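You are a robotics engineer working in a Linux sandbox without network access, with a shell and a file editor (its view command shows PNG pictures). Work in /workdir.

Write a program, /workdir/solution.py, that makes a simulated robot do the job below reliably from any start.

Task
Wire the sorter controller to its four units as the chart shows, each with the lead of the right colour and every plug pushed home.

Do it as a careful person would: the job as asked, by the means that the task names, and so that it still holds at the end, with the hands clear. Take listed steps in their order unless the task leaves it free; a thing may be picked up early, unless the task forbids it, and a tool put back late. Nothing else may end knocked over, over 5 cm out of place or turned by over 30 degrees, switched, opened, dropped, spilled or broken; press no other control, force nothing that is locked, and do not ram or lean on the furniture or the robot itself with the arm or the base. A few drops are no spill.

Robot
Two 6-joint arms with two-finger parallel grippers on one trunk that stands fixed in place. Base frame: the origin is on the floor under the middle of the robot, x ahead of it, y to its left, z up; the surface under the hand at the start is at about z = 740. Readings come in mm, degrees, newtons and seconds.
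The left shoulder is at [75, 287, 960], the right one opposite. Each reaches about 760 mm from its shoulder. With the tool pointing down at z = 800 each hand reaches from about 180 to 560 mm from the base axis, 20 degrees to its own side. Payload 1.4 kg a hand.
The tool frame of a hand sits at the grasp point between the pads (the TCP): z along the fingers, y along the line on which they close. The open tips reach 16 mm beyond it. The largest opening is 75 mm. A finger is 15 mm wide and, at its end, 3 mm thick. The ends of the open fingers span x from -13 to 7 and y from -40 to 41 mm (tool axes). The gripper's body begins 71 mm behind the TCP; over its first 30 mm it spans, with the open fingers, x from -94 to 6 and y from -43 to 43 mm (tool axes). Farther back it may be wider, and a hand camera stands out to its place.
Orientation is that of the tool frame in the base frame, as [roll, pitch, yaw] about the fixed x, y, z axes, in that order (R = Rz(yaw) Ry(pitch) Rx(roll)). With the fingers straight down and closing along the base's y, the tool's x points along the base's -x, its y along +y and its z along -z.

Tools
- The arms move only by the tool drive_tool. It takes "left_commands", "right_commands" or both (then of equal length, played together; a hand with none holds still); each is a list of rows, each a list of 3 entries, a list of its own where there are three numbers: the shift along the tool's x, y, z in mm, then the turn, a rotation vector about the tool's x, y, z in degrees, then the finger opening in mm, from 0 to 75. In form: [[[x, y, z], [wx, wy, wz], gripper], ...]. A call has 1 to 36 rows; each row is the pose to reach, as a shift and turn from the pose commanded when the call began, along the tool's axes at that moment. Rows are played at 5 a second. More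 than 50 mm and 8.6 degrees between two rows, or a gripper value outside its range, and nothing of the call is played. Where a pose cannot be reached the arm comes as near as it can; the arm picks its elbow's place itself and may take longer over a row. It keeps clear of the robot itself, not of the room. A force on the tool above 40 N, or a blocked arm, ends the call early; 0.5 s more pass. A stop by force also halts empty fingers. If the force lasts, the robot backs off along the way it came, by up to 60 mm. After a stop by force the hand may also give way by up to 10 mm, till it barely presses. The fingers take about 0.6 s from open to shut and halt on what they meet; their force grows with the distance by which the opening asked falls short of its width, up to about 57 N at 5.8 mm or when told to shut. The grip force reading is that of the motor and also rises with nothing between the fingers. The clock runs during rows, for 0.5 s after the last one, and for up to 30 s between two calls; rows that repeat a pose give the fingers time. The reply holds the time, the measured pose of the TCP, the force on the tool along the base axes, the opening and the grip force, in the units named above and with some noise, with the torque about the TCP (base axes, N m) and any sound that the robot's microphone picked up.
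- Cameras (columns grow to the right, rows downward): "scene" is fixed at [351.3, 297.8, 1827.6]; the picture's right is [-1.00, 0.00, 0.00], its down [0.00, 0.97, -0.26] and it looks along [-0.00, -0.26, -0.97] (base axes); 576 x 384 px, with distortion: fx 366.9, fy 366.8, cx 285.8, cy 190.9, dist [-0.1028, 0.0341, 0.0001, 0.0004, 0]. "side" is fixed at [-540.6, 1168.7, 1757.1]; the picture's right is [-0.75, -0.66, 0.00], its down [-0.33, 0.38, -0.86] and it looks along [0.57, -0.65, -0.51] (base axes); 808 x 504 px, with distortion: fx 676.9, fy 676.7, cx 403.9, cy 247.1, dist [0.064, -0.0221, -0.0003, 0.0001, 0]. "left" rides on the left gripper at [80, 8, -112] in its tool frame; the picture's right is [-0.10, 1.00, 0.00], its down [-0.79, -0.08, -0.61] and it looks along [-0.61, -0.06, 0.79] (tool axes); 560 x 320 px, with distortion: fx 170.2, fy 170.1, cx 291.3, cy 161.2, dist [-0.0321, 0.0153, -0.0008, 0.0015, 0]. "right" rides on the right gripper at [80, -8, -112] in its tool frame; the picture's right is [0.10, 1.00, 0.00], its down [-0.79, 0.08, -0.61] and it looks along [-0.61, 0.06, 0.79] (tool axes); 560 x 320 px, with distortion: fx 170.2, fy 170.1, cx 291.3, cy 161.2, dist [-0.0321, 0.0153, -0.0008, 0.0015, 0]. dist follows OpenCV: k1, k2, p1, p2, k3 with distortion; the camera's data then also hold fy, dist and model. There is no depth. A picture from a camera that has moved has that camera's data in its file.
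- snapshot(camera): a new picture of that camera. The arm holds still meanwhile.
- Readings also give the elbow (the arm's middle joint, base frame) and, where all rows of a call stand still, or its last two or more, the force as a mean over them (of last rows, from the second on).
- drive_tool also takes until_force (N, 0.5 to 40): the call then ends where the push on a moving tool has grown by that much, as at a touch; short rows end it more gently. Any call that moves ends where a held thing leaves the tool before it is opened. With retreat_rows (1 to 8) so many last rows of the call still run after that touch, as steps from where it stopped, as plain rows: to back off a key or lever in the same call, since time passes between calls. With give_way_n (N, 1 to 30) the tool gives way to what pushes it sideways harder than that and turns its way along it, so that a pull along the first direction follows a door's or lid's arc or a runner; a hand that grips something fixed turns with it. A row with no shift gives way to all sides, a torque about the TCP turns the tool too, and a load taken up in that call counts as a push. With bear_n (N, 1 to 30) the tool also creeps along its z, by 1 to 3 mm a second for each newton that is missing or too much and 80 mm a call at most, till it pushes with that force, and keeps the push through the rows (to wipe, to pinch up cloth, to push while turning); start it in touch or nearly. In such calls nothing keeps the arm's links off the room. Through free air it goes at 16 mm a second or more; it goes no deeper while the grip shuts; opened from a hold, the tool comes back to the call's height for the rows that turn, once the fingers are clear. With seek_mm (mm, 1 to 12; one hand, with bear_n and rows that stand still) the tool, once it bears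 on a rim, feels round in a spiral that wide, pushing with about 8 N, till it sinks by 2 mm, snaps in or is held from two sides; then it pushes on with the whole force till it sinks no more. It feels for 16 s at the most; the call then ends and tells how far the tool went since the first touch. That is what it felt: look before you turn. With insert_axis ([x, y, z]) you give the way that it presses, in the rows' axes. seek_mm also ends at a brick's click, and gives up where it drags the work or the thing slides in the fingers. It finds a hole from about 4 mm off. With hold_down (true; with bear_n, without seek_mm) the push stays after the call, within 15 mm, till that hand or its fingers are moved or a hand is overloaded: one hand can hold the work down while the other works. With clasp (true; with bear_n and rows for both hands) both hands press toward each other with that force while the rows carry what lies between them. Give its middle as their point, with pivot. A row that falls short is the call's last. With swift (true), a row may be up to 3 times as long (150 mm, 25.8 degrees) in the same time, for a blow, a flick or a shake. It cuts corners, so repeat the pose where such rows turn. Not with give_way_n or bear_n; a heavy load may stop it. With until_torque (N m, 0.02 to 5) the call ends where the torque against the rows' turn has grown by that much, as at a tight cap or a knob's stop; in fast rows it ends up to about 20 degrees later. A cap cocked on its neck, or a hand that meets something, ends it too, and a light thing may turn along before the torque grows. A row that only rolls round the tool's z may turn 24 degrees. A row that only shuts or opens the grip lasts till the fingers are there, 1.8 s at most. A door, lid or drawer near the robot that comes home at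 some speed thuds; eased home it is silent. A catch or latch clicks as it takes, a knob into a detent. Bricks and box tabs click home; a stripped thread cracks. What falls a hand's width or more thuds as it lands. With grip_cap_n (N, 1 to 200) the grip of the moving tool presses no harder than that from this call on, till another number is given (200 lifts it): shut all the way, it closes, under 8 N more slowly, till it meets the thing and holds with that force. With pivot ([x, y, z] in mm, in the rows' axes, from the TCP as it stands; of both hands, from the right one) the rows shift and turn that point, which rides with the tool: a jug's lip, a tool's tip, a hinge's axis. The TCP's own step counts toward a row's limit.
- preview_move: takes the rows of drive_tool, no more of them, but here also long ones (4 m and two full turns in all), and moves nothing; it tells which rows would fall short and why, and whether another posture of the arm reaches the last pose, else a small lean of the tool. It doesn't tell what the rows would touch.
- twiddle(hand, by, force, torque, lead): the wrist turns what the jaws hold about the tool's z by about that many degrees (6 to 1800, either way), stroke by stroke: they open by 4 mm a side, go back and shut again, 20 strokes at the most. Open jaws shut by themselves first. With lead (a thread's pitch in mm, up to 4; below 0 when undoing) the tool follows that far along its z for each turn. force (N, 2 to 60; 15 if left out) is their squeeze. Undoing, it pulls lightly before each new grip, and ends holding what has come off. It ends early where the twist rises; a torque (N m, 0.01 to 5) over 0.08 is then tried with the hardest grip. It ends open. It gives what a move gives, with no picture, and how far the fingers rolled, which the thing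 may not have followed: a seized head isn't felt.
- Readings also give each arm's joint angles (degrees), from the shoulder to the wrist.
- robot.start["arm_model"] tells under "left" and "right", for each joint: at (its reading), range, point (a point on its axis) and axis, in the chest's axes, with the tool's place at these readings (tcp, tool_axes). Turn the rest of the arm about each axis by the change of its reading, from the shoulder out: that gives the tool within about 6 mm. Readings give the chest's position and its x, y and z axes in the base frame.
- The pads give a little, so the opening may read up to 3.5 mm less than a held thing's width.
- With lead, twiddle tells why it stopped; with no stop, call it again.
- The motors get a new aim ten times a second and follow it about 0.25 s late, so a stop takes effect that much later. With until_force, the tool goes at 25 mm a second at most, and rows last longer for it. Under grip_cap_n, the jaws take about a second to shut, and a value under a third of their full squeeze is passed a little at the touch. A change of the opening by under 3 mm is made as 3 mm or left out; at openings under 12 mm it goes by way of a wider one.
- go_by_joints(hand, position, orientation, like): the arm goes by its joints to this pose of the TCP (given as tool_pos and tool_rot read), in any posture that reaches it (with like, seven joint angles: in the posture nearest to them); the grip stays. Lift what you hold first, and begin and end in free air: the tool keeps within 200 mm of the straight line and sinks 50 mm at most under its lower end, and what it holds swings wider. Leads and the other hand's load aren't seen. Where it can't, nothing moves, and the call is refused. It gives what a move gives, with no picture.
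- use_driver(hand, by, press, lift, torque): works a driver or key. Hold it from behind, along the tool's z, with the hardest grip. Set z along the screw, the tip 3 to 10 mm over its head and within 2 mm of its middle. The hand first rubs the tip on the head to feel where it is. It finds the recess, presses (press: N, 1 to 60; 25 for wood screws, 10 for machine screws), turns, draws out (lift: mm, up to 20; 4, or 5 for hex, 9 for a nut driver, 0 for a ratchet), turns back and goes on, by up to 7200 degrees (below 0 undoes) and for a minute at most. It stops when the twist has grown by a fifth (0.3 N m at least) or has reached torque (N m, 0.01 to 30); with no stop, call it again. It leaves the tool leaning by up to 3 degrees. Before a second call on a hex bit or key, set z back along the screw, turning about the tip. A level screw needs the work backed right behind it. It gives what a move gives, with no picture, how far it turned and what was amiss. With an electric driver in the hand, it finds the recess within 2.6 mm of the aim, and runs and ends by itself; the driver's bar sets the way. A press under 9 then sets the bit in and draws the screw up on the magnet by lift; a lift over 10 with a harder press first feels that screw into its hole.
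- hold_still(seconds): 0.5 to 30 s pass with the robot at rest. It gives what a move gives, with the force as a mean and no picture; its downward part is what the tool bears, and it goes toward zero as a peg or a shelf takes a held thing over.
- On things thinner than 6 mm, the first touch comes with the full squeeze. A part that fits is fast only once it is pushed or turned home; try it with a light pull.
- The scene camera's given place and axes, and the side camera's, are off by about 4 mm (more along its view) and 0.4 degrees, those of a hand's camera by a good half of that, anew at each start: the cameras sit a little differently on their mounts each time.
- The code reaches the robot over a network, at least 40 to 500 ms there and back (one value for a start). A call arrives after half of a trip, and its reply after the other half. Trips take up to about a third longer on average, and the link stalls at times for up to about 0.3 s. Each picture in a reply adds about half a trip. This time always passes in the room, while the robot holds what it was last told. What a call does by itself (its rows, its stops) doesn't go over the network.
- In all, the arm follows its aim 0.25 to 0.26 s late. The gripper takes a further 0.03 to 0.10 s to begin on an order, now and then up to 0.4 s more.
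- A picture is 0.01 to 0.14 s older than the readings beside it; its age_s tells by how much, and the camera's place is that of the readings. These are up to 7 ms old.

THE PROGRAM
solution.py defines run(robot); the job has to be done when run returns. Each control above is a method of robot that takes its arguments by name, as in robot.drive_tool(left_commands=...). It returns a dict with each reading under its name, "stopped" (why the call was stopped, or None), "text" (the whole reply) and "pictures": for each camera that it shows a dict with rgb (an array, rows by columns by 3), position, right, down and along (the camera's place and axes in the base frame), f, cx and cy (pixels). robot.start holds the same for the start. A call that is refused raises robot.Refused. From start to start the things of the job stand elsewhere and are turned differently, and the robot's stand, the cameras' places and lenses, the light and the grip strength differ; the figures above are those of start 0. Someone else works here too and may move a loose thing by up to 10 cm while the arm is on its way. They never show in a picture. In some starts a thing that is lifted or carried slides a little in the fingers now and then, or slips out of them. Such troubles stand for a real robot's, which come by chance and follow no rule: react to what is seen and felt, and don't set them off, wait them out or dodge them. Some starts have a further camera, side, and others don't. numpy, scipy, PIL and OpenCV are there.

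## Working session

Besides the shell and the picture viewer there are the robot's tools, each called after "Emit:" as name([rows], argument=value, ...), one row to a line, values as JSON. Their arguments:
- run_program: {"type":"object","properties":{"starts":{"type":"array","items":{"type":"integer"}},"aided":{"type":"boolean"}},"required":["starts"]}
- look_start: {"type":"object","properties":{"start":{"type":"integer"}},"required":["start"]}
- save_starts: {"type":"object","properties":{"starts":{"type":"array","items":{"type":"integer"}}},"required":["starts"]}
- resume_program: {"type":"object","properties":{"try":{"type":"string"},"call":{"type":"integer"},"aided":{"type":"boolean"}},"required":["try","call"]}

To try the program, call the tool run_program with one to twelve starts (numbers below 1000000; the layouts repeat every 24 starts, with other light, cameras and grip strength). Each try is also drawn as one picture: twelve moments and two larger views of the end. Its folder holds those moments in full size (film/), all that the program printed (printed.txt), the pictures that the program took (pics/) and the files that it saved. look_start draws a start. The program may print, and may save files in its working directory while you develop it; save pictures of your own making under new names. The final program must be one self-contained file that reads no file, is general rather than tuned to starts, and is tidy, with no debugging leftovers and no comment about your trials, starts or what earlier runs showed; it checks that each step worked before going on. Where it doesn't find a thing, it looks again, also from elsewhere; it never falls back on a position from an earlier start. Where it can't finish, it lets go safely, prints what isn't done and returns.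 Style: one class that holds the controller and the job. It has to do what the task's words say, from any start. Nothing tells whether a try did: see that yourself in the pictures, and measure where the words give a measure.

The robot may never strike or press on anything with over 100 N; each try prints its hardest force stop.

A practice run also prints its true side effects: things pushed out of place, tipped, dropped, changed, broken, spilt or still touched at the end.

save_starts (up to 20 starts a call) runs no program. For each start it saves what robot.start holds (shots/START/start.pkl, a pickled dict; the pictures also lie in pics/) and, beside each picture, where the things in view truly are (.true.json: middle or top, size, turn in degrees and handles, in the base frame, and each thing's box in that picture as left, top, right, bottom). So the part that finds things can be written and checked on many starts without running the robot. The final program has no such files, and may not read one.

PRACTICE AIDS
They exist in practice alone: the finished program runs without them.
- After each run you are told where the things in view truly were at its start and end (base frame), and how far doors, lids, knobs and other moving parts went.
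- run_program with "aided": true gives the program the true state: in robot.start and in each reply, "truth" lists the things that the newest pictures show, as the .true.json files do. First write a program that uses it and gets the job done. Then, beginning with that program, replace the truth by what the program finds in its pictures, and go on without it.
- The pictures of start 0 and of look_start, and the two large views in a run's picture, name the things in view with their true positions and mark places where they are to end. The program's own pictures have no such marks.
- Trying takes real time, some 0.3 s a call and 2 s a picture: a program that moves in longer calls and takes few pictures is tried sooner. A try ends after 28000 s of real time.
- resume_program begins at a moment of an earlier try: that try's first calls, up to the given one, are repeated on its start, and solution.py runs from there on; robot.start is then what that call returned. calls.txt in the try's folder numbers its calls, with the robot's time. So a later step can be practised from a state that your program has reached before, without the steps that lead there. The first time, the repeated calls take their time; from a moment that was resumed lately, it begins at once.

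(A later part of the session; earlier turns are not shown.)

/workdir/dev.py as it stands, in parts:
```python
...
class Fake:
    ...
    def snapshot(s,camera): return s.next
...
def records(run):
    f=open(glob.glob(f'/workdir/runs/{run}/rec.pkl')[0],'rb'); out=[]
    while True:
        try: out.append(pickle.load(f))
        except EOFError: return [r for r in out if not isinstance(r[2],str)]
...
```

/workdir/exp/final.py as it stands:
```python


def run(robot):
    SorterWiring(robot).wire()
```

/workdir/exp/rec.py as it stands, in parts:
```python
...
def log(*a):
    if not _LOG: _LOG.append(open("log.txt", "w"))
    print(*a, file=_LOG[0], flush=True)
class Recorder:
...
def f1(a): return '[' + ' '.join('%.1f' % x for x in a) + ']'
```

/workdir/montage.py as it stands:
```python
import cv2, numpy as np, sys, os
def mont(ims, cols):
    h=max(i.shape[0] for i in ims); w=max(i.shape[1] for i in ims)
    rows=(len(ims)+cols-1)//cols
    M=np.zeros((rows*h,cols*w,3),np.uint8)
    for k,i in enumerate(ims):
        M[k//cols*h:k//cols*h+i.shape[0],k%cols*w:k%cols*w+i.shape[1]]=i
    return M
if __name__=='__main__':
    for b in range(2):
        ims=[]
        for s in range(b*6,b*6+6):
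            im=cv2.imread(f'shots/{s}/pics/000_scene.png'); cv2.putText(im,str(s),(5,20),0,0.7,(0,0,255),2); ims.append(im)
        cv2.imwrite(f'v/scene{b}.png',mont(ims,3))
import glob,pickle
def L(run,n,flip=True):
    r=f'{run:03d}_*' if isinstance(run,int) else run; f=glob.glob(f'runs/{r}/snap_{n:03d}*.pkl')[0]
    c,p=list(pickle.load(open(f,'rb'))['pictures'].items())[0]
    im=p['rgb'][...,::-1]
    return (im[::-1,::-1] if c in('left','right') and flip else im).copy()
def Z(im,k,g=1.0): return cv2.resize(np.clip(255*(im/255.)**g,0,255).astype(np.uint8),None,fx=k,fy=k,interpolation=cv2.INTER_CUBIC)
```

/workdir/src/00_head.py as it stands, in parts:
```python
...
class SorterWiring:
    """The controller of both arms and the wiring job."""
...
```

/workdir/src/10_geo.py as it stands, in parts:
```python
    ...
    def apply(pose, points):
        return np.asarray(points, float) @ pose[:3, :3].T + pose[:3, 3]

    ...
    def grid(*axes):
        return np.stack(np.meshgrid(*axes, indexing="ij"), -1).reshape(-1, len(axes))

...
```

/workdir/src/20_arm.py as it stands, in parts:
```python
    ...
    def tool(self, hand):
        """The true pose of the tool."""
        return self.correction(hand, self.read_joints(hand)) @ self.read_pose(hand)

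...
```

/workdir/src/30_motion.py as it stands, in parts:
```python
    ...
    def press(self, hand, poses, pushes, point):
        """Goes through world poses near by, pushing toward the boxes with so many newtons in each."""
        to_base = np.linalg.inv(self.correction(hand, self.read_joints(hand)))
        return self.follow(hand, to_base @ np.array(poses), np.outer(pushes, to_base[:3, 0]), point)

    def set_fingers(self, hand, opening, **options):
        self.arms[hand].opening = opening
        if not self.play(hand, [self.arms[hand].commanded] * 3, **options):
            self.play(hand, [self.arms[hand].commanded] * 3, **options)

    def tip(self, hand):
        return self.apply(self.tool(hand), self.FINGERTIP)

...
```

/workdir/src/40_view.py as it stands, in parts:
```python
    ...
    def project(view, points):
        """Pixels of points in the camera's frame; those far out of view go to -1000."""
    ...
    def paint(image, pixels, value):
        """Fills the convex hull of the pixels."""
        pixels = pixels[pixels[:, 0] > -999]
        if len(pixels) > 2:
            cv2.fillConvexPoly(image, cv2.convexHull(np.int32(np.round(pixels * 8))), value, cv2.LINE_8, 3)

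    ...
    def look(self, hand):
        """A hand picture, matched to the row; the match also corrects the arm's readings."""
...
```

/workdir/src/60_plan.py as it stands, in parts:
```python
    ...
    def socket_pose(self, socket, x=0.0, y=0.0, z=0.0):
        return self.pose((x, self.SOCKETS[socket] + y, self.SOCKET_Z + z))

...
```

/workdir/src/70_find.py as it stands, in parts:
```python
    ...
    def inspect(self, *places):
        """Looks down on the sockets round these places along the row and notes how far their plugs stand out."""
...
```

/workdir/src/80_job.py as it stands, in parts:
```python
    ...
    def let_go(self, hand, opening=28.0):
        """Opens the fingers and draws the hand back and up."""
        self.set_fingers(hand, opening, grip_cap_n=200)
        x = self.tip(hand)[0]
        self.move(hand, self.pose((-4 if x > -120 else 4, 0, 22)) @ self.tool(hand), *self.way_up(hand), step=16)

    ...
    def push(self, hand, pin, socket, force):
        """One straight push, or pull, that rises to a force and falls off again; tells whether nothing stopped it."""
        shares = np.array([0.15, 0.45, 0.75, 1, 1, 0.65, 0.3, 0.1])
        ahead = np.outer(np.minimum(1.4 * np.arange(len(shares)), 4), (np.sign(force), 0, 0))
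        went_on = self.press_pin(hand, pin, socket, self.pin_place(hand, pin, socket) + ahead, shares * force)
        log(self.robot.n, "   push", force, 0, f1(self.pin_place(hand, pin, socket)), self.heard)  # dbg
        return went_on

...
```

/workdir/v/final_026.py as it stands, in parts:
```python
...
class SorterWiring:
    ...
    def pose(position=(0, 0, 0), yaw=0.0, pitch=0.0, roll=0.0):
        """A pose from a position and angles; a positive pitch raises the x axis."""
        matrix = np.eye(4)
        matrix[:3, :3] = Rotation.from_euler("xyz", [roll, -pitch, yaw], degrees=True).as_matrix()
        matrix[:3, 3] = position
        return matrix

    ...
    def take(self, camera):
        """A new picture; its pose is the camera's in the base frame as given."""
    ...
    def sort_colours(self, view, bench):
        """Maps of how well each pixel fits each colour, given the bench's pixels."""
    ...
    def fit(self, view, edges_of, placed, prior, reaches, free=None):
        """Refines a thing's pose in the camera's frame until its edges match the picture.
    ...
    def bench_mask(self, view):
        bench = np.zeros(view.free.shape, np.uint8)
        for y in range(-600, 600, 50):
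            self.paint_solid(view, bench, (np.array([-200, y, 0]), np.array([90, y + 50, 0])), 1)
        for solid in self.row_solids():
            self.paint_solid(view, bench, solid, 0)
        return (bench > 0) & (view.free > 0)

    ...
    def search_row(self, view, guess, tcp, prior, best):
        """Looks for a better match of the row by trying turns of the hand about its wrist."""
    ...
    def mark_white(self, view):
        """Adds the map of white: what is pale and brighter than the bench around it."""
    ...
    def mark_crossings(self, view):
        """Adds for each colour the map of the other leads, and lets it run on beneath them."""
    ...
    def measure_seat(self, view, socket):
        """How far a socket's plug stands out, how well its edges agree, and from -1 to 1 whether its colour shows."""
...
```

```bash
cd /workdir && cat runs/063_start159/pics/306_left.json; echo; cat > t_endgap.py <<'EOF'
"""t_endgap.py RUNDIR [n] : measures the seated plugs in the last n hand pictures of a run"""
import sys,glob,json,os,cv2,numpy as np,importlib.util
from types import SimpleNamespace
from scipy.spatial.transform import Rotation
spec=importlib.util.spec_from_file_location('s','/workdir/v/final_026.py'); m=importlib.util.module_from_spec(spec); spec.loader.exec_module(m)
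S=m.SorterWiring
def load(f,s):
    p=json.load(open(f[:-4]+'.json')); rgb=cv2.imread(f)[...,::-1]
    p['rgb']=rgb
    s.robot=SimpleNamespace(snapshot=lambda camera:{'pictures':{camera:p}})
    return s.take('x')
def measure(d,rowxy,files,want=None):
    s=S.__new__(S); s.row=S.pose((rowxy[0],rowxy[1],740.))
    out=[]
    for f in files:
        v=load(f,s)
        v.pose=np.linalg.inv(s.row)@v.pose
        cam_on_tool=None
        g=cv2.cvtColor(np.uint8(v.rgb*255),cv2.COLOR_RGB2GRAY)
        v.free[:]=1; 
        v.free[:100]=0
        v.unblocked=v.free.copy()
        s.sort_colours(v,s.bench_mask(v))
        guess=v.pose; tcp=guess[:3,3]-(0,0,100)
        prior=np.diag([.05,.05,.05,10,10,10])**2
        found=s.fit(v,s.row_edges,np.linalg.inv(guess),prior,(6,4,3,2,1.5))
        if found.agree<.8: found=s.search_row(v,guess,tcp,prior,found)
        v.pose=np.linalg.inv(found.pose); s.mark_white(v); s.mark_crossings(v)
        res={}
        for k,y in S.SOCKETS.items():
            if abs(y-v.pose[1,3])<110 and (not want or k in want):
                res[k]=s.measure_seat(v,k)
        out.append((os.path.basename(f),found.agree,v.pose[:3,3].round(0),res,v))
    return out
if __name__=='__main__':
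    d=glob.glob('/workdir/runs/'+sys.argv[1]+'*')[0]
    fs=sorted(glob.glob(d+'/pics/*_left.png')+glob.glob(d+'/pics/*_right.png'))
    lo=int(sys.argv[4]) if len(sys.argv)>4 else 0
    fs=[f for f in fs if int(os.path.basename(f)[:3])>=lo]
    for n,a,p,res,v in measure(d,(float(sys.argv[2]),float(sys.argv[3])),fs):
        print(n,'%.2f'%a,p,{k:'%.2f/%.2f'%r[:2] for k,r in res.items() if r[1]>.5})
EOF
python3 t_endgap.py 063_start159 483 5 200
```

```text
{"position": [323.0, 276.3, 941.5], "right": [0.1193, 0.9911, 0.0596], "down": [0.5036, -0.1121, 0.8566], "along": [0.8556, -0.0722, -0.5124], "f": 170.2, "cx": 291.3, "cy": 161.2, "fy": 170.1, "dist": [-0.0321, 0.0153, -0.0008, 0.0015, 0], "model": "radial", "age_s": 0.119}
209_left.png 0.27 [-169.  231.  206.] {'GATES': '0.42/0.81'}
211_left.png 0.24 [-286.  435.  223.] {}
215_left.png 0.76 [-269.  399.   91.] {}
217_left.png 0.69 [-271.  396.   81.] {}
219_left.png 0.71 [-262.  397.   59.] {'SENSOR': '6.23/0.57'}
222_left.png 0.80 [-260.  397.   60.] {}
224_left.png 0.29 [-187.  304.   87.] {}
227_left.png 0.67 [-176.  300.   83.] {'SENSOR': '1.23/0.52'}
237_left.png 0.67 [-168.  336.  205.] {}
240_right.png 0.69 [-295. -340.  205.] {}
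243_right.png 0.48 [-277. -235.   90.] {}
245_right.png 0.26 [-263. -238.   65.] {}
247_right.png 0.48 [-262. -232.   65.] {}
250_right.png 0.16 [-275. -228.   55.] {}
252_right.png 0.35 [-198. -309.   79.] {}
254_right.png 0.63 [-182. -298.   82.] {'COUNTER': '10.23/0.69'}
265_right.png 0.46 [-173. -353.  187.] {}
267_right.png 0.76 [-244. -361.  190.] {'COUNTER': '-0.86/0.66'}
269_right.png 0.40 [-172. -382.  175.] {}
272_right.png 0.70 [-198. -289.   94.] {'COUNTER': '-0.44/0.76'}
275_right.png 0.66 [-190. -295.   77.] {'COUNTER': '-2.49/0.54'}
277_right.png 0.52 [-167. -297.   47.] {}
279_right.png 0.70 [-184. -298.   59.] {}
281_right.png 0.53 [-206. -200.   78.] {}
283_right.png 0.44 [-180. -199.   79.] {'COUNTER': '0.65/0.83'}
292_right.png 0.40 [-168. -250.  202.] {}
294_right.png 0.67 [-164. -269.  203.] {'BELT': '0.42/0.70', 'COUNTER': '-1.01/1.00'}
296_right.png 0.40 [-177. -236.  190.] {'BELT': '3.94/0.58', 'COUNTER': '1.63/0.83'}
298_right.png 0.64 [-168.  -31.  202.] {'A': '-0.25/0.76', 'B': '0.29/0.78', 'C': '-0.04/0.86', 'D': '0.34/0.70'}
300_right.png 0.64 [-167.   10.  204.] {'A': '0.21/0.83', 'B': '-0.66/0.99', 'C': '-0.73/0.95', 'D': '-0.12/0.92'}
304_left.png 0.67 [-162.  218.  205.] {'SENSOR': '-0.09/0.76', 'GATES': '-0.21/0.83'}
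306_left.png 0.29 [-162.  272.  208.] {'GATES': '0.69/0.88'}
```

```bash
cd /workdir && python3 - <<'EOF'
import re
s=open('t_endgap.py').read()
a=s.index("        cam_on_tool=None"); b=s.index("        v.unblocked=")
s=s[:a]+'''        sg=1 if 'left' in f else -1
        T=np.eye(4); T[:3,:3]=Rotation.from_matrix(np.array([[-.1*sg,1,0],[-.79,-.08*sg,-.61],[-.61,-.06*sg,.79]]).T).as_matrix(); T[:3,3]=(80,8*sg,-112)
        parts=[(S.FINGER+(0,37.5,0))*(1,side,1) for side in (1,-1)]+[s.grid((-90,10),(-50,50),(-130,-100,-58))]
        for part in parts: s.paint(v.free,s.project(v,s.apply(np.linalg.inv(T),part)),0.0)
        v.free=cv2.erode(v.free,np.ones((9,9)),borderValue=0.0)
'''+s[b:]
s=s.replace("guess=v.pose; tcp=guess[:3,3]-(0,0,100)","guess=v.pose; tcp=(guess@np.linalg.inv(T))[:3,3]")
s=s.replace("        if found.agree<.8: found=s.search_row(v,guess,tcp,prior,found)\n","""        if found.agree<.86: found=s.search_row(v,guess,tcp,prior,found)
        for _ in range(3):
            f2=s.fit(v,s.row_edges,found.pose,prior,(4,3,2,1.5))
            if f2.agree>=found.agree-.01: found=f2
""")
open('t_endgap.py','w').write(s)
EOF
python3 t_endgap.py 063_start159 483 5 237
python3 - <<'EOF'
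import cv2,numpy as np
from montage import mont
ims=[]
for f in ('237_left','304_left','306_left'):
    im=cv2.imread('/workdir/runs/063_start159/pics/%s.png'%f)[::-1,::-1][70:200,170:390]
    im=cv2.resize(np.uint8(255*(im/255.)**.7),None,fx=4,fy=4,interpolation=cv2.INTER_CUBIC); cv2.putText(im,f,(3,16),0,.6,(255,0,255),2); ims.append(im)
cv2.imwrite('/workdir/v/a.png',mont(ims,2))
EOF
```

```text
237_left.png 0.66 [-168.  335.  204.] {'SENSOR': '0.92/0.53'}
240_right.png 0.80 [-295. -341.  205.] {}
243_right.png 0.55 [-256. -236.  102.] {}
245_right.png 0.21 [-270. -233.   64.] {}
247_right.png 0.85 [-272. -231.   66.] {}
250_right.png 0.85 [-273. -232.   55.] {}
252_right.png 0.36 [-198. -313.   69.] {}
254_right.png 0.62 [-183. -298.   81.] {'COUNTER': '10.41/0.66'}
265_right.png 0.73 [-166. -338.  207.] {'COUNTER': '-0.63/0.85'}
267_right.png 0.80 [-243. -361.  190.] {'COUNTER': '-0.87/0.60'}
269_right.png 0.76 [-170. -364.  187.] {'COUNTER': '-0.41/0.85'}
272_right.png 0.43 [-219. -289.  105.] {'COUNTER': '-0.43/0.80'}
275_right.png 0.77 [-189. -295.   69.] {}
277_right.png 0.62 [-167. -296.   46.] {}
279_right.png 0.62 [-167. -297.   48.] {}
281_right.png 0.55 [-205. -199.   80.] {'COUNTER': '-0.88/0.68'}
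283_right.png 0.59 [-177. -196.   85.] {'BELT': '11.91/0.73', 'COUNTER': '-0.44/0.75'}
292_right.png 0.46 [-157. -252.  214.] {'BELT': '-1.32/0.52'}
294_right.png 0.69 [-164. -269.  203.] {'BELT': '0.44/0.68', 'COUNTER': '-1.08/0.91'}
296_right.png 0.40 [-177. -236.  191.] {'BELT': '4.21/0.53', 'COUNTER': '3.04/0.79'}
298_right.png 0.68 [-167.  -29.  203.] {'A': '-0.19/0.82', 'B': '-0.02/0.75', 'C': '-0.34/0.80', 'D': '0.16/0.81'}
300_right.png 0.68 [-167.   10.  204.] {'A': '0.31/0.84', 'B': '-0.74/0.57', 'C': '-0.67/0.85', 'D': '-0.35/0.88'}
304_left.png 0.68 [-162.  218.  205.] {'SENSOR': '1.10/0.70', 'GATES': '-0.35/0.79'}
306_left.png 0.73 [-165.  268.  205.] {'SENSOR': '0.58/0.85', 'GATES': '-0.15/0.79'}
```

View /workdir/v/a.png

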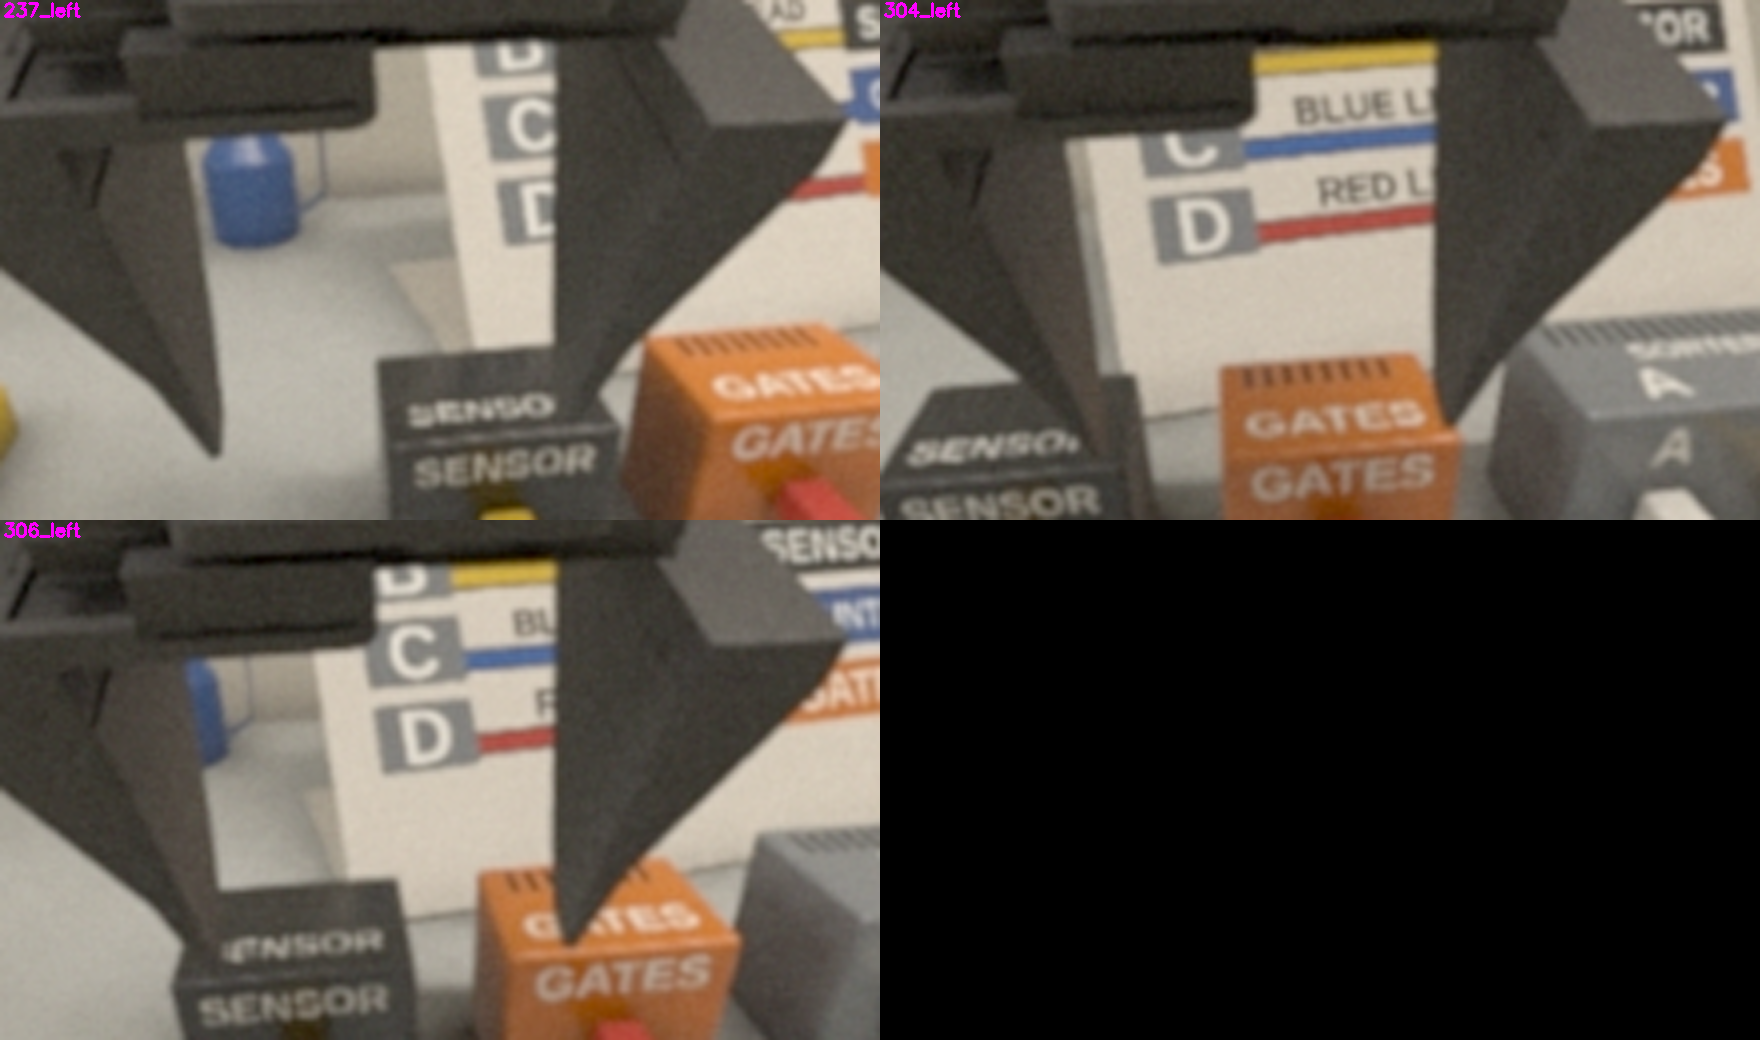

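```bash
cd /workdir && cat mkres.py; cat mk.py; cat exp/boot.py | head -80; cat t_home.py t_seat5.py; sed -n 170,200p runs/063_start159/calls.txt
```

```text
"""mkres.py RUN:CALL:SOCKET ... : a solution.py that, resumed at one of these moments, handles that socket once"""
import sys,re,os
from t_truth import row_of
cases=[]
for a in sys.argv[1:]:
    run,n,s=a.split(':'); t=[float(l.split()[1]) for l in open(f'runs/{run}/calls.txt') if l.split()[0]==n][0]
    cases.append((t,[float(x) for x in row_of(run)[:2]],s))
open('exp/res.py','w').write(f'''def run(robot):
    J = SorterWiring(Recorder(robot))
    t, row, socket = min({cases}, key=lambda c: abs(c[0] - robot.start["t"]))
    J.row = J.pose((*row, 740))
    try:
        for h in J.HANDS: J.arms[h].adrift = True
        for h in J.HANDS: J.park(h)
        J.view_from(J.view_pose(-90, 300), "left")
        for y in (240, 30, -240, 0): J.inspect(y)
        J.latched = {{s for s in J.seated if J.seated[s] < 1.2}}
        if socket == "ALL": J.fill_sockets()
        for s in socket.split(",") if socket != "ALL" else ():
            if s[0] == "+": J.push_again(s[1:])
            elif s not in J.seated: J.handle(s, J.locate(s), True)
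        log("END", J.seated)
    except Exception:
        log(_tb.format_exc()); raise
''')
os.system('python3 mk.py res'); print(cases)
"""build solution.py: no argument = final (debug lines stripped), else with the recorder and exp/ARG.py"""
import sys, dev
s=dev.source()
if len(sys.argv)>1:
    s+=open('exp/rec.py').read()+open(f'exp/{sys.argv[1]}.py').read()
else:
    s=''.join(l for l in s.splitlines(True) if not l.rstrip().endswith('# dbg'))+open('exp/final.py').read()
compile(s,'solution.py','exec'); open('solution.py','w').write(s); print(len(s.splitlines()),'lines')
def run(robot):
    J = SorterWiring(Recorder(robot))
    J.row = J.pose((483.0, 4.6, 740))
    def truth(grip=None):
        v = J.robot.snapshot(camera="left")
        out = [(np.round(np.array(t["centre"]) - (483, 4.6, 740), 1).tolist(), round(t["yaw"] + 90), round(t["tilt"] - 90)) for t in v["truth"] if t["name"].startswith("yellow plug") and t["centre"][1] > 100]
        if grip is not None:
            P = J.tool("left") @ grip
            out.append(("mine", f1(J.apply(P, (-7.5, 0, 0))), f1(J.angles(P))))
        return out
    try:
        for h in J.HANDS: J.arms[h].adrift = True
        for h in J.HANDS: J.park(h)
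        J.seated = {s: 0.0 for s in J.SOCKETS if s != "SENSOR"}; J.latched = set(J.seated)
        J.view_from(J.view_pose(-90, 300), "left")
        socket = "SENSOR"
        for back, depth in ((-45, -7), (-49, -7), (-42, -7)):
            plug = J.locate(socket); hand = "left"; view = plug.view
            middle = J.on_plane(view, J.pixels(view, J.apply(plug.pose, [(-14, 0, 0)])), 9.5)[0][0]
            lying = J.refine(view, J.pose(middle, J.angles(plug.pose)[0], -5, 90) @ J.pose((14, 0, 0)))[0]
            lying = J.pose((*J.apply(lying, (-14, 0, 0))[:2], 9.5), J.angles(lying)[0], -6) @ J.pose((14, 0, 0))
            log(J.robot.n, "== lying", f1(J.apply(lying, (-7.5, 0, 0))), f1(J.angles(lying)), truth())
            way = -1
            tool = lying @ J.pose(roll=way * 38) @ J.hand_pose((back, 0, depth), 0, J.TILT + 4)
            grip = np.linalg.inv(tool) @ lying @ J.pose(roll=way * 90)
            log(J.robot.n, "== boot", "clear %.0f ease %.0f" % (J.clearance(tool, 18), J.ease(hand, tool)), "low %.1f" % J.apply(tool, J.hand_points(18))[:, 2].min())
            J.arms[hand].opening = 16.0
            for up, step in ((45, 20), (16, 8), (0, 4), (0, 4)):
                J.move(hand, J.pose(up * J.apply(J.pose(yaw=J.angles(lying)[0], roll=way * 38), (-0.3, 0, 1))) @ tool, step=step)
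                J.look(hand)
            log(J.robot.n, "   miss", f1(J.tip(hand) - J.apply(tool, J.FINGERTIP)), J.reading[hand + "_wrist_force"], truth(grip))
            J.set_fingers(hand, 0.0, grip_cap_n=200)
            log(J.robot.n, "== shut", J.reading[hand + "_width"], J.reading[hand + "_grasp_force"], truth(grip))
            J.move(hand, J.pose((-5, 0, 12)) @ J.tool(hand), step=6)
            log(J.robot.n, "== lifted", J.reading[hand + "_width"], truth(grip))
            if J.reading[hand + "_width"] < 1.5:
                J.let_go(hand); continue
            J.holds_plug = lambda hand: J.reading[hand + "_width"] > 2
            J.on_its_side = lambda hand, socket: False
            J.suits = lambda *a: True
            J.measure_grip = lambda view, grip, *a: grip
            J.move(hand, J.pose((-15, 0, 45)) @ J.tool(hand), step=12)
            J.move(hand, J.socket_pose(socket, *J.STAND_OFF) @ np.linalg.inv(grip), step=20)
            J.look(hand)
            log(J.robot.n, "== stand off", J.reading[hand + "_width"], truth(grip))
            pin = J.insert(hand, grip, socket)
            log(J.robot.n, "== inserted", pin is not None, truth(grip))
            for name in ("holds_plug", "on_its_side", "suits", "measure_grip"): delattr(J, name)
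            if pin is not None:
                J.press(hand, [J.tool(hand)] * 2, (0, 0), pin[:3, 3])
            else:
                J.move(hand, J.pose((-45, 310, 14), 0, -5, way * 45) @ np.linalg.inv(grip), step=20)
            J.set_fingers(hand, 20)
            J.move(hand, J.tool(hand) @ J.pose((0, 0, -25)), step=8)
            J.let_go(hand)
            J.inspect(300)
            log(J.robot.n, "== end", J.seated.get(socket), truth())
            if socket in J.seated: break
    except Exception:
        log(_tb.format_exc()); raise
"""raw true x of each seated plug's middle over time, relative to the row"""
from dev import *
from t_truth import row_of
import sys,collections
SO={"SENSOR": 290.0, "GATES": 185.0, "A": 75.0, "B": 25.0,"C": -25.0, "D": -75.0, "BELT": -185.0, "COUNTER": -290.0}
for run in sorted(os.path.basename(d) for p in sys.argv[1:] for d in glob.glob(f'runs/{p}')):
    R=records(run); row=row_of(run); H=collections.defaultdict(list)
    for n,(name,kw,o) in enumerate(R):
        if 'snap' in str(o.get('heard')): H['snap'].append(n)
        for t in o.get('truth',[]):
            if 'plug' in t['name']:
                c=np.array(t['centre'])-(row[0],row[1],740)
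                for s,y in SO.items():
                    if abs(c[1]-y)<2.5 and c[2]>34 and c[0]>-17:
                        v=(c[0],t['yaw']+90,t['tilt']-90)
                        if not H[s] or H[s][-1][1]!=v: H[s].append((n,v))
    print(run,'snaps',H['snap'])
    for s in SO:
        print('  ',s,*['%d:%g(%g,%g)'%(n,*v) for n,v in H[s]][:22])
from t_depth2 import *
from collections import defaultdict
m=load(); D=pickle.load(open('v/seat3.pkl','rb')); S=records('048_start82')[0][2]
f=Fake(S); J=m.SorterWiring(f)
def view_of(d):
    f.next={'pictures':{d['cam']:d['pic']}}; J.reading=d['read']; v=J.hand_view(d['cam']); v.pose=d['pose']; return v
def meas(v,s,sub,prior,gaps,reaches):
    ed=lambda eye,reach:(lambda e:e[sub(e)])(J.plug_edges(eye,reach))
    fits=[J.fit(v,ed,np.linalg.inv(v.pose)@J.socket_pose(s,-g),np.diag(prior)**2,reaches) for g in gaps]
    b=max(fits,key=lambda x:x.agree+.03*(x is fits[0])); P=v.pose@b.pose
    return -J.apply(P,(-28,0,0))[0]-28,b.agree,J.angles(P)[0]
P0=[0.005,0.015,0.03,2,0.5,0.3]
V={'old':(lambda e:e[:,0]<9,P0,(0,3,6,9),(2,1.5)),
   'rear':(lambda e:e[:,0]<-3,P0,(0,3,6,9),(2,1.5)),
   'rear1.5':(lambda e:e[:,0]<-3,P0,(0,1.5,3,6,9),(2,1.5,1.5)),
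   'rearT':(lambda e:e[:,0]<-3,[0.005,0.008,0.03,3,0.5,0.2],(0,1.5,3,6,9),(2,1.5,1.5)),
   'allT':(lambda e:e[:,0]<9,[0.005,0.008,0.03,3,0.5,0.2],(0,1.5,3,6,9),(2,1.5,1.5))}
out=defaultdict(list)
for i,d in enumerate(D):
    v=None
    for s,g,a in d['seats']:
        t=d['truth'][s]
        if t[0]>3.2 or (t[0]<1.2 and i%2): continue
        v=v or view_of(d); r={k:meas(v,s,*a) for k,a in V.items()}
        for k in r: out[k].append((t[0],*r[k],list(SO).index(s)))
        if t[0]>1.2: print(d['run'],d['n'],s,t,*['%s %.1f/%.2f/%d'%(k,*r[k]) for k in r])
for k,A in out.items():
    A=np.array(A); A=A[A[:,2]>.55]
    print(k,*['%.1f: %s'%(t,np.percentile(A[A[:,0]==t,1],[2,10,50,90,98]).round(1)) for t in (-.5,0,.5,1)])
170 328.5 s drive_tool
171 329.7 s drive_tool
172 331.4 s drive_tool
173 333.7 s drive_tool
174 335.4 s drive_tool
175 335.8 s snapshot
176 339.8 s drive_tool
177 340.2 s snapshot
178 343.4 s drive_tool
179 345.1 s drive_tool
180 345.4 s snapshot
181 347.7 s drive_tool
182 348.1 s snapshot
183 351.3 s drive_tool
184 351.7 s snapshot
185 353.6 s drive_tool
186 355.7 s drive_tool
187 356.1 s snapshot
188 360.7 s drive_tool
189 361.1 s snapshot
190 363.6 s drive_tool
191 363.9 s snapshot
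192 366.4 s drive_tool
193 371.3 s drive_tool
194 376.2 s drive_tool
195 379.7 s drive_tool
196 381.0 s drive_tool
197 382.6 s drive_tool
198 384.9 s drive_tool
199 386.6 s drive_tool
200 386.9 s snapshot
```

```bash
cd /workdir && cat t_truth.py | head -30; cat dev.py | head -40; ls -d runs/05* | wc -l; ls runs/05*/rec.pkl | sed 's/runs\///; s/\/rec.pkl//' | tr '\n' ' '; python3 t_home.py '056*' | cut -c1-170 | head -120
```

```text
"""true plug places (front, heading, pitch; row frame) whenever they change"""
from dev import *
import sys
rows=pickle.load(open('v/rows.pkl','rb'))
def plugs(o,row):
    out=[]
    for t in o.get('truth',[]):
        if 'plug' in t['name']:
            c=t['name'].split()[0]; a=np.radians(t['yaw']+90); p=np.radians(t["tilt"]-90); d=np.array([np.cos(a)*np.cos(p),np.sin(a)*np.cos(p),np.sin(p)])
            f=np.array(t['centre'])-(row[0],row[1],740)+d*(28-(10 if c in('white','red') else 13))/2
            out.append((c,f,(t['yaw']+270)%360-180,t["tilt"]-90))
    return out
def row_of(run):
    s=int(run.split('start')[1].split('_')[0])%24; return rows[s]
if __name__=='__main__':
    run=sys.argv[1]; R=records(run); row=row_of(run); cols=sys.argv[2]; lo,hi=(int(sys.argv[3]),int(sys.argv[4])) if len(sys.argv)>3 else (0,9999)
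    last=[]
    for n,(name,kw,o) in enumerate(R):
        if isinstance(o,str): continue
        new=[]
        for c,f,a,p in plugs(o,row):
            if c[0] not in cols: continue
            if not any(c==c2 and np.abs(f-f2).max()<1.3 and abs(a-a2)<2.5 for c2,f2,a2,p2 in last):
                new.append('%s(%.0f,%.0f,%.0f|%d,%d)'%(c[0],*f,a,p))
                same=[i for i,x in enumerate(last) if x[0]==c]
                if len(same)>=2: last.pop(min(same,key=lambda i:np.linalg.norm(last[i][1]-f)))
                last.append((c,f,a,p))
        if new and lo<=n<=hi: print(n,*new,end=' ; ')
    print()
"""offline helpers: assemble the class, replay saved pictures"""
import glob, pickle, types, numpy as np, cv2, os
np.set_printoptions(precision=2,suppress=True,linewidth=200)
def source(parts=None):
    return ''.join(open(f).read() for f in sorted(glob.glob('/workdir/src/*.py')))
def load():
    m=types.ModuleType('sol'); m.log=lambda *a:(print(*a) if m.verbose else None); m.verbose=False; m.f1=lambda a:'[' + ' '.join('%.1f' % x for x in a) + ']'; exec(compile(source(),'/workdir/v/asm.py','exec'),m.__dict__); open('/workdir/v/asm.py','w').write(source()); return m
class Fake:
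    def __init__(s,start): s.start=start; s.next=None
    n=0
    def note(s,*a): pass
    def snapshot(s,camera): return s.next
def draw(J,view,edges,pose,im,k,col=(0,255,0)):
    e=edges(np.linalg.inv(pose)[:3,3],1.5); uv=J.project(view,J.apply(pose,e[:,:3]))
    for a in uv:
        if a[0]>-999: cv2.circle(im,tuple(np.int32(((a+.5)*k-.5)*8)),7,col,-1,cv2.LINE_AA,3)
def big(view,k): return cv2.resize(np.uint8(255*view.rgb[...,::-1]**.8),None,fx=k,fy=k,interpolation=cv2.INTER_CUBIC)
def records(run):
    f=open(glob.glob(f'/workdir/runs/{run}/rec.pkl')[0],'rb'); out=[]
    while True:
        try: out.append(pickle.load(f))
        except EOFError: return [r for r in out if not isinstance(r[2],str)]
class Replay:
    class Refused(Exception): pass
    class Ended(BaseException): pass
    def __init__(s,run): s.rec=records(run); s.start=s.rec[0][2]; s.n=0
    def note(s,*a): pass
    def __getattr__(s,name):
        def call(**kw):
            s.n+=1
            if s.n>=len(s.rec) or s.rec[s.n][0]!=name: raise s.Ended(f'{s.n} {name}')
            o=s.rec[s.n][2]
            if isinstance(o,str): raise s.Refused(o)
            return o
        return call
def replay_views(m,run,upto=10**9):
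    """runs look() over every hand picture of a recorded run"""
    R=records(run); f=Fake(R[0][2]); J=m.SorterWiring(f); out={}
    for n,(name,kw,o) in enumerate(R[:upto+1]):
        if n==0 or isinstance(o,str): continue
70
050_start100 050_start101 050_start102 050_start103 050_start106 050_start91 050_start92 050_start93 050_start96 050_start97 050_start98 050_start99 051_start118 051_start121 051_start122 051_start70 051_start97 051_start98 052_start104 052_start105 052_start107 052_start108 052_start109 052_start110 052_start111 052_start112 052_start113 052_start114 052_start115 052_start116 053_start107 054_start114 055_start117 055_start119 055_start120 055_start123 055_start124 055_start125 055_start126 055_start127 055_start128 055_start130 055_start131 055_start138 056_start129 056_start132 056_start133 056_start134 056_start135 056_start136 056_start137 056_start139 056_start140 056_start141 056_start142 056_start143 058_start154 059_start154 056_start129 snaps [62, 101, 124, 147, 176, 200, 226, 249]
   SENSOR 249:-7(0,0)
   GATES 226:-9(-1,-1)
   A 101:-9(0,0)
   B 62:-8(0,0)
   C 124:-7(1,1) 125:-8(1,0) 126:-8(0,0)
   D 147:-9(0,1) 148:-9(0,0)
   BELT 199:-13(-1,1) 200:-9(0,0)
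   COUNTER 176:-8(1,-1) 177:-8(1,-2) 178:-8(0,-1)
056_start132 snaps [30, 54, 77, 101, 142, 167, 194, 217]
   SENSOR 166:-12(0,3) 167:-7(0,1)
   GATES 129:-13(-1,-7) 130:-13(-1,-8) 132:-14(-3,3) 141:-14(1,3) 142:-9(0,3)
   A 30:-9(0,1) 71:-9(0,0) 211:-9(0,1)
   B 101:-8(1,-1) 103:-8(0,-1) 167:-8(0,0)
   C 54:-7(0,0) 55:-8(0,0)
   D 77:-9(0,2) 128:-9(0,1)
   BELT 217:-10(0,2)
   COUNTER 193:-11(-1,-2) 194:-8(0,-3) 196:-8(0,-2)
056_start133 snaps [52, 76, 102, 126, 151, 174, 200, 223]
   SENSOR 174:-7(0,1)
   GATES 151:-9(0,3) 153:-10(1,2) 194:-10(0,2)
   A 126:-9(0,0) 128:-9(0,1)
   B 76:-8(1,1) 77:-8(1,0) 78:-8(0,0) 89:-8(0,2) 100:-8(0,1)
   C 51:-12(-2,2) 52:-8(0,1)
   D 101:-12(0,-4) 102:-10(0,-4) 104:-10(0,-3) 144:-10(-1,-2) 150:-10(0,-2) 151:-10(0,-1)
   BELT 223:-9(0,1)
   COUNTER 200:-8(1,1) 202:-8(1,2)
056_start134 snaps [50, 73, 100, 126, 152, 175, 216, 255]
   SENSOR 255:-7(0,1)
   GATES 216:-9(0,0)
   A 73:-9(0,1)
   B 50:-8(0,1)
   C 99:-12(0,2) 100:-8(1,1) 146:-8(0,1)
   D 126:-9(0,-1) 215:-9(0,0)
   BELT 175:-10(-1,1) 177:-10(-2,2) 186:-10(-1,2) 187:-9(0,1)
   COUNTER 152:-8(0,1)
056_start135 snaps [63, 86, 110, 133, 156, 181, 206, 229]
   SENSOR 180:-10(0,-1) 181:-7(1,-2) 183:-7(0,-1)
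   GATES 156:-9(0,2) 199:-9(0,1)
   A 110:-9(1,1) 225:-9(0,1)
   B 133:-8(1,1) 135:-8(0,1)
   C 63:-7(0,0) 205:-8(0,0)
   D 86:-9(0,2) 110:-10(0,2) 223:-10(0,1)
   BELT 229:-9(0,1)
   COUNTER 205:-14(-1,-2) 206:-8(0,-2) 208:-8(0,-1)
056_start136 snaps [29, 69, 92, 119, 142, 168, 192, 230]
   SENSOR 168:-7(0,0)
   GATES 142:-9(0,3) 161:-9(0,2)
   A 92:-9(0,1)
   B 119:-7(0,1) 120:-8(0,1) 136:-8(0,0)
   C 52:-13(-1,3) 53:-10(0,2) 56:-10(1,1) 68:-10(2,1) 69:-7(1,1) 70:-8(1,0) 71:-8(0,0)
   D 29:-10(0,4) 30:-10(0,3) 31:-10(0,4) 88:-10(0,3)
   BELT 192:-10(0,1)
   COUNTER 217:-13(0,3) 218:-12(1,3) 220:-12(1,2) 229:-12(0,2) 230:-8(0,2)
056_start137 snaps [46, 71, 94, 122, 145, 169, 198, 225]
   SENSOR 168:-12(0,-1) 169:-7(0,-1) 171:-7(0,0)
   GATES 145:-9(0,2)
   A 46:-9(1,0) 218:-9(0,0)
   B 71:-7(-1,0) 73:-7(0,0)
   C 121:-12(0,2) 122:-7(0,2) 123:-8(0,1)
   D 94:-9(0,2)
   BELT 198:-9(0,1)
   COUNTER 224:-10(0,2) 225:-8(0,1) 226:-8(0,0)
056_start139 snaps [47, 71, 102, 127, 163, 189, 215, 238]
   SENSOR 238:-7(0,1)
   GATES 215:-10(0,3)
   A 102:-10(-1,3) 119:-10(-1,2)
   B 47:-8(0,0) 49:-8(0,1)
   C 126:-12(0,1) 127:-8(0,1) 146:-8(0,0)
   D 71:-9(0,2) 73:-10(0,2) 87:-10(-1,2) 92:-10(-2,2) 94:-10(-2,3) 96:-10(-2,-2) 127:-10(-2,-1) 232:-10(-1,-1)
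   BELT 189:-9(0,0)
   COUNTER 150:-14(-2,5) 151:-13(-1,4) 153:-13(-2,2) 162:-13(2,2) 163:-8(1,2) 164:-8(1,1) 165:-8(0,1)
056_start140 snaps [47, 72, 96, 119, 143, 166, 199, 236]
   SENSOR 222:-14(0,-4) 223:-12(0,-4) 225:-13(0,-2) 235:-12(0,-2) 236:-7(0,-2) 238:-7(0,-1)
   GATES 198:-14(1,2) 199:-9(0,1)
   A 72:-9(0,1) 73:-9(0,0)
   B 46:-11(1,2) 47:-8(0,1) 49:-8(0,2) 70:-8(0,1)
   C 95:-12(-1,2) 96:-8(0,1)
   D 119:-9(0,1)
   BELT 166:-9(0,2) 167:-9(0,1)
   COUNTER 143:-8(0,-1) 145:-8(0,0)
056_start141 snaps [31, 72, 95, 119, 146, 171, 195, 238]
   SENSOR 238:-8(0,0)
   GATES 195:-9(0,2)
   A 95:-10(0,2)
   B 31:-7(0,0) 32:-8(0,0) 54:-8(1,0) 63:-8(2,0) 65:-8(1,0) 72:-8(2,0) 74:-8(1,0) 75:-8(3,-2) 76:-8(2,-2) 112:-8(2,-1) 118:-8(3,0) 170:-8(2,0)
   C 118:-12(2,2) 119:-8(1,1) 120:-8(1,0) 140:-8(0,0)
   D 72:-10(0,2)
   BELT 171:-9(0,1)
   COUNTER 146:-8(0,0)
056_start142 snaps [51, 76, 99, 125, 150, 175, 215, 253]
   SENSOR 174:-12(0,-1) 175:-7(0,-1) 233:-7(0,0)
   GATES 150:-9(0,2)
   A 125:-9(0,2)
   B 50:-12(0,0) 51:-7(0,0) 93:-8(1,-1) 97:-8(0,-1) 119:-8(1,-1) 142:-8(1,0)
   C 75:-12(0,2) 76:-8(0,1) 79:-8(1,0) 123:-8(0,0) 228:-8(-1,0)
   D 99:-10(0,2) 195:-10(1,2)
   BELT 253:-9(0,0)
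   COUNTER 201:-14(1,-5) 202:-14(2,-6) 204:-14(4,-2) 213:-14(-1,-2) 214:-11(-1,-2) 215:-8(0,-3) 217:-8(0,-2) 226:-8(0,-1) 228:-8(0,0) 247:-8(-1,0)
056_start143 snaps [32, 55, 84, 109, 134, 157, 181, 205]
   SENSOR 204:-12(0,-2) 205:-7(0,-2) 207:-8(0,-2)
   GATES 181:-9(0,1)
   A 84:-9(0,1)
   B 32:-7(0,1) 34:-7(0,0)
   C 108:-12(0,0) 109:-7(0,0)
   D 55:-9(0,1) 76:-9(2,0) 78:-10(-2,0)
   BELT 157:-9(0,1) 159:-9(0,2) 175:-9(0,1)
   COUNTER 134:-8(0,-1) 136:-8(0,0)
```

```bash
cd /workdir && python3 -c "
import pickle; r=pickle.load(open('v/rows.pkl','rb')); print(r[159%24])" && cat > exp/gap.py <<'EOF'
def run(robot):
    J = SorterWiring(Recorder(robot))
    J.row = J.pose((483.0, 4.6, 740))
    hand, socket = "left", "SENSOR"
    def truth(cam="left"):
        v = J.robot.snapshot(camera=cam)
        return [(t["centre"], t["yaw"], t["tilt"]) for t in v["truth"] if t["name"].startswith("yellow plug") and t["centre"][1] > 100]
    try:
        log("start", J.robot.start.get("heard"), J.robot.start["text"][:600], truth())
        J.arms[hand].opening = 0.0
        for _ in range(2):
            v = J.look(hand); log("look", v.match.agree, f1(J.tip(hand)))
        pin = np.linalg.inv(J.tool(hand)) @ J.socket_pose(socket, 12)
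        for force in (22, 27):
            J.push(hand, pin, socket, force)
            log("pushed", force, J.reading["stopped"], truth())
        J.press(hand, [J.tool(hand)] * 2, (0, 0), pin[:3, 3]); log("eased", truth())
        J.set_fingers(hand, 28, grip_cap_n=200); log("opened", truth())
        J.let_go(hand); log("gone", truth())
        J.seated[socket] = 0
        J.inspect(330, 260, 210); log("end", J.seated, truth())
    except Exception:
        log(_tb.format_exc()); raise
EOF
python3 mk.py gap; cat exp/rec.py
```

```text
(483, 4.6)
1740 lines


# ---------------------------------------------------------------- development recorder
import pickle as _pickle, time as _time, traceback as _tb
np.set_printoptions(precision=1, suppress=True, linewidth=220)
_LOG = []
def log(*a):
    if not _LOG: _LOG.append(open("log.txt", "w"))
    print(*a, file=_LOG[0], flush=True)
class Recorder:
    def __init__(s, robot):
        s.r = robot; s.start = robot.start; s.Refused = robot.Refused; s.n = 0; s.g = open("notes.pkl", "wb")
        s.f = open("rec.pkl", "wb"); _pickle.dump(("start", {}, s.start), s.f)
    def note(s, tag, value):
        _pickle.dump((s.n, tag, value), s.g); s.g.flush()
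    def __getattr__(s, name):
        def call(**kw):
            try:
                o = getattr(s.r, name)(**kw)
            except s.Refused as e:
                _pickle.dump((name, kw, "REFUSED " + str(e)), s.f); log("REFUSED", name, e); raise
            s.n += 1
            _pickle.dump((name, kw, dict(o)), s.f); s.f.flush()
            return o
        return call
def f1(a): return '[' + ' '.join('%.1f' % x for x in a) + ']'
```

Emit:
resume_program(try="063_start159", call=195, aided=true)

```text
start 159: the program ran to its end; ended at 412 s after 23 calls; force stops 0; side effects: none; picture: runs/064_start159/film.png
truly, at the start (base frame, mm): yellow lead middle [260.0, 245.0, 720.0]; yellow plug middle [369.0, 421.0, 747.0], turned -98.0 degrees; yellow plug middle [311.0, 32.0, 751.0], turned -113.0 degrees; red lead middle [336.0, 225.0, 743.0]; red plug middle [384.0, 376.0, 747.0], turned -84.0 degrees; red plug middle [414.0, 87.0, 747.0], turned -84.0 degrees; white lead middle [392.0, -161.0, 743.0]; white plug middle [457.0, 43.0, 747.0], turned -84.0 degrees; white plug middle [500.0, -345.0, 747.0], turned -84.0 degrees; blue lead middle [312.0, -173.0, 743.0]; blue plug middle [400.0, -41.0, 747.0], turned -100.0 degrees; blue plug middle [351.0, -327.0, 747.0], turned -100.0 degrees
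truly, at the end (base frame, mm): yellow lead middle [347.0, 164.0, 756.0]; yellow plug middle [473.0, 295.0, 778.0], turned -90.0 degrees; yellow plug middle [476.0, 30.0, 778.0], turned -90.0 degrees; red lead middle [393.0, 59.0, 767.0]; red plug middle [474.0, 190.0, 778.0], turned -90.0 degrees; red plug middle [473.0, -70.0, 778.0], turned -90.0 degrees; white lead middle [384.0, -120.0, 749.0]; white plug middle [474.0, 80.0, 778.0], turned -90.0 degrees; white plug middle [444.0, -346.0, 747.0], turned -114.0 degrees; blue lead middle [365.0, -154.0, 752.0]; blue plug middle [475.0, -20.0, 778.0], turned -90.0 degrees; blue plug middle [341.0, -323.0, 747.0], turned -133.0 degrees; bearing ball middle [397.0, -613.0, 761.0], turned -90.0 degrees; sorting cup middle [493.0, -535.0, 762.0], turned -90.0 degrees; bearing ball middle [439.0, -613.0, 761.0], turned -90.0 degrees; bearing ball middle [397.0, -655.0, 761.0], turned -90.0 degrees
```

```bash
cd /workdir && cat runs/064_start159/log.txt
```

```text
start snap t: 379.7
left_tool_pos: [468.3, 293.9, 785.9]
left_tool_rot: [177.5, 38.0, 176.8]
left_wrist_force: [-2.4, 0.3, -5.0]
left_wrist_torque: [0.0, -0.24, 0.1]
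left_width: 15.1
left_grasp_force: 59.2
left_joint angles: [1.6, 25.9, 0.0, 128.6, -12.6, 91.5, -1.3]
left_elbow: [195.1, 296.1, 1197.9]
right_tool_pos: [300.4, -461.5, 965.8]
right_tool_rot: [179.3, 20.6, 179.5]
right_wrist_force: [0.6, 0.6, 0.3]
right_wrist_torque: [-0.03, 0.03, 0.01]
right_width: 75.0
right_grasp_force: 0.1
right_joint angles: [-36.2, -3.6, 0.0, 110.9, 56.1, 77.5, -34.0]
right_elbow: [63.0, -301.9, 1223.1]
left joints all [([474.0, 295.0, 778.0], -90.0, 90)]
look 0.739766081871345 [-15.9 290.1 32.6]
look 0.723342939481268 [-16.0 290.1 32.7]
4    push 22 0 [12.1 0.3 0.0] set()
pushed 22 None [([474.0, 295.0, 778.0], -90.0, 89)]
6    STOP stopped in row 9 (left hand): the arm was blocked (hand on something outside); the commanded pose is now the measured one
6    push 27 0 [9.9 0.8 -0.2] set()
pushed 27 stopped in row 9 (left hand): the arm was blocked (hand on something outside); the commanded pose is now the measured one [([473.0, 295.0, 779.0], -90.0, 88)]
eased [([473.0, 295.0, 778.0], -90.0, 88)]
opened [([473.0, 295.0, 778.0], -90.0, 88)]
gone [([473.0, 295.0, 778.0], -90.0, 88)]
18    seat SENSOR 0.7 0.52 1.00 row 0.64
20    seat SENSOR 1.1 0.84 1.00 row 0.72
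20    seat GATES -0.2 0.79 1.00 row 0.72
22    seat SENSOR 0.5 0.59 1.00 row 0.71
22    seat GATES -0.1 0.83 1.00 row 0.71
end {'SENSOR': np.float64(0.8171676229311778), 'GATES': np.float64(-0.17798752285461059)} [([473.0, 295.0, 778.0], -90.0, 88)]
```

```bash
cd /workdir && python3 - <<'EOF'
from dev import *
from montage import mont
R=records('064_start159'); ims=[]
for n,(name,kw,o) in enumerate(R):
    if name=='snapshot' and n in (2,5,14,18,20,22):
        p=o['pictures']['left']; im=np.asarray(p['rgb'])[::-1,::-1,::-1]
        im=im[130:260,190:350] if n<14 else im[150:280,190:350]
        im=cv2.resize(np.uint8(255*(im/255.)**.65),None,fx=4,fy=4,interpolation=cv2.INTER_CUBIC); cv2.putText(im,str(n),(3,16),0,.6,(255,0,255),2); ims.append(im)
    print(n,name,o.get('heard'),o.get('stopped'),o.get('left_wrist_force'),o.get('left_width'))
cv2.imwrite('v/a.png',mont(ims,3))
EOF
```

```text
0 start snap None [-2.4, 0.3, -5.0] 15.1
1 snapshot None None None None
2 snapshot None None None None
3 snapshot None None None None
4 drive_tool None None [-8.5, -0.4, -2.0] 15.1
5 snapshot None None None None
6 drive_tool None stopped in row 9 (left hand): the arm was blocked (hand on something outside); the commanded pose is now the measured one [1.2, -0.3, -4.9] 15.1
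7 snapshot None None None None
8 drive_tool None None [0.6, -0.4, -0.2] 15.1
9 snapshot None None None None
10 drive_tool None None [-0.1, -0.9, 0.7] 28.0
11 snapshot None None None None
12 drive_tool None None [-0.2, -1.6, 1.1] 28.0
13 drive_tool None None [1.5, -0.5, -2.0] 28.0
14 snapshot None None None None
15 drive_tool None None [-0.2, -0.1, -1.8] 28.0
16 go_by_joints None None [0.5, 0.8, 0.0] 28.0
17 drive_tool None None [-2.4, 0.0, 0.0] 75.0
18 snapshot None None None None
19 drive_tool None None [-2.3, -0.3, -0.1] 75.0
20 snapshot None None None None
21 drive_tool None None [-1.5, -0.1, -0.4] 75.0
22 snapshot None None None None
23 snapshot None None None None
```

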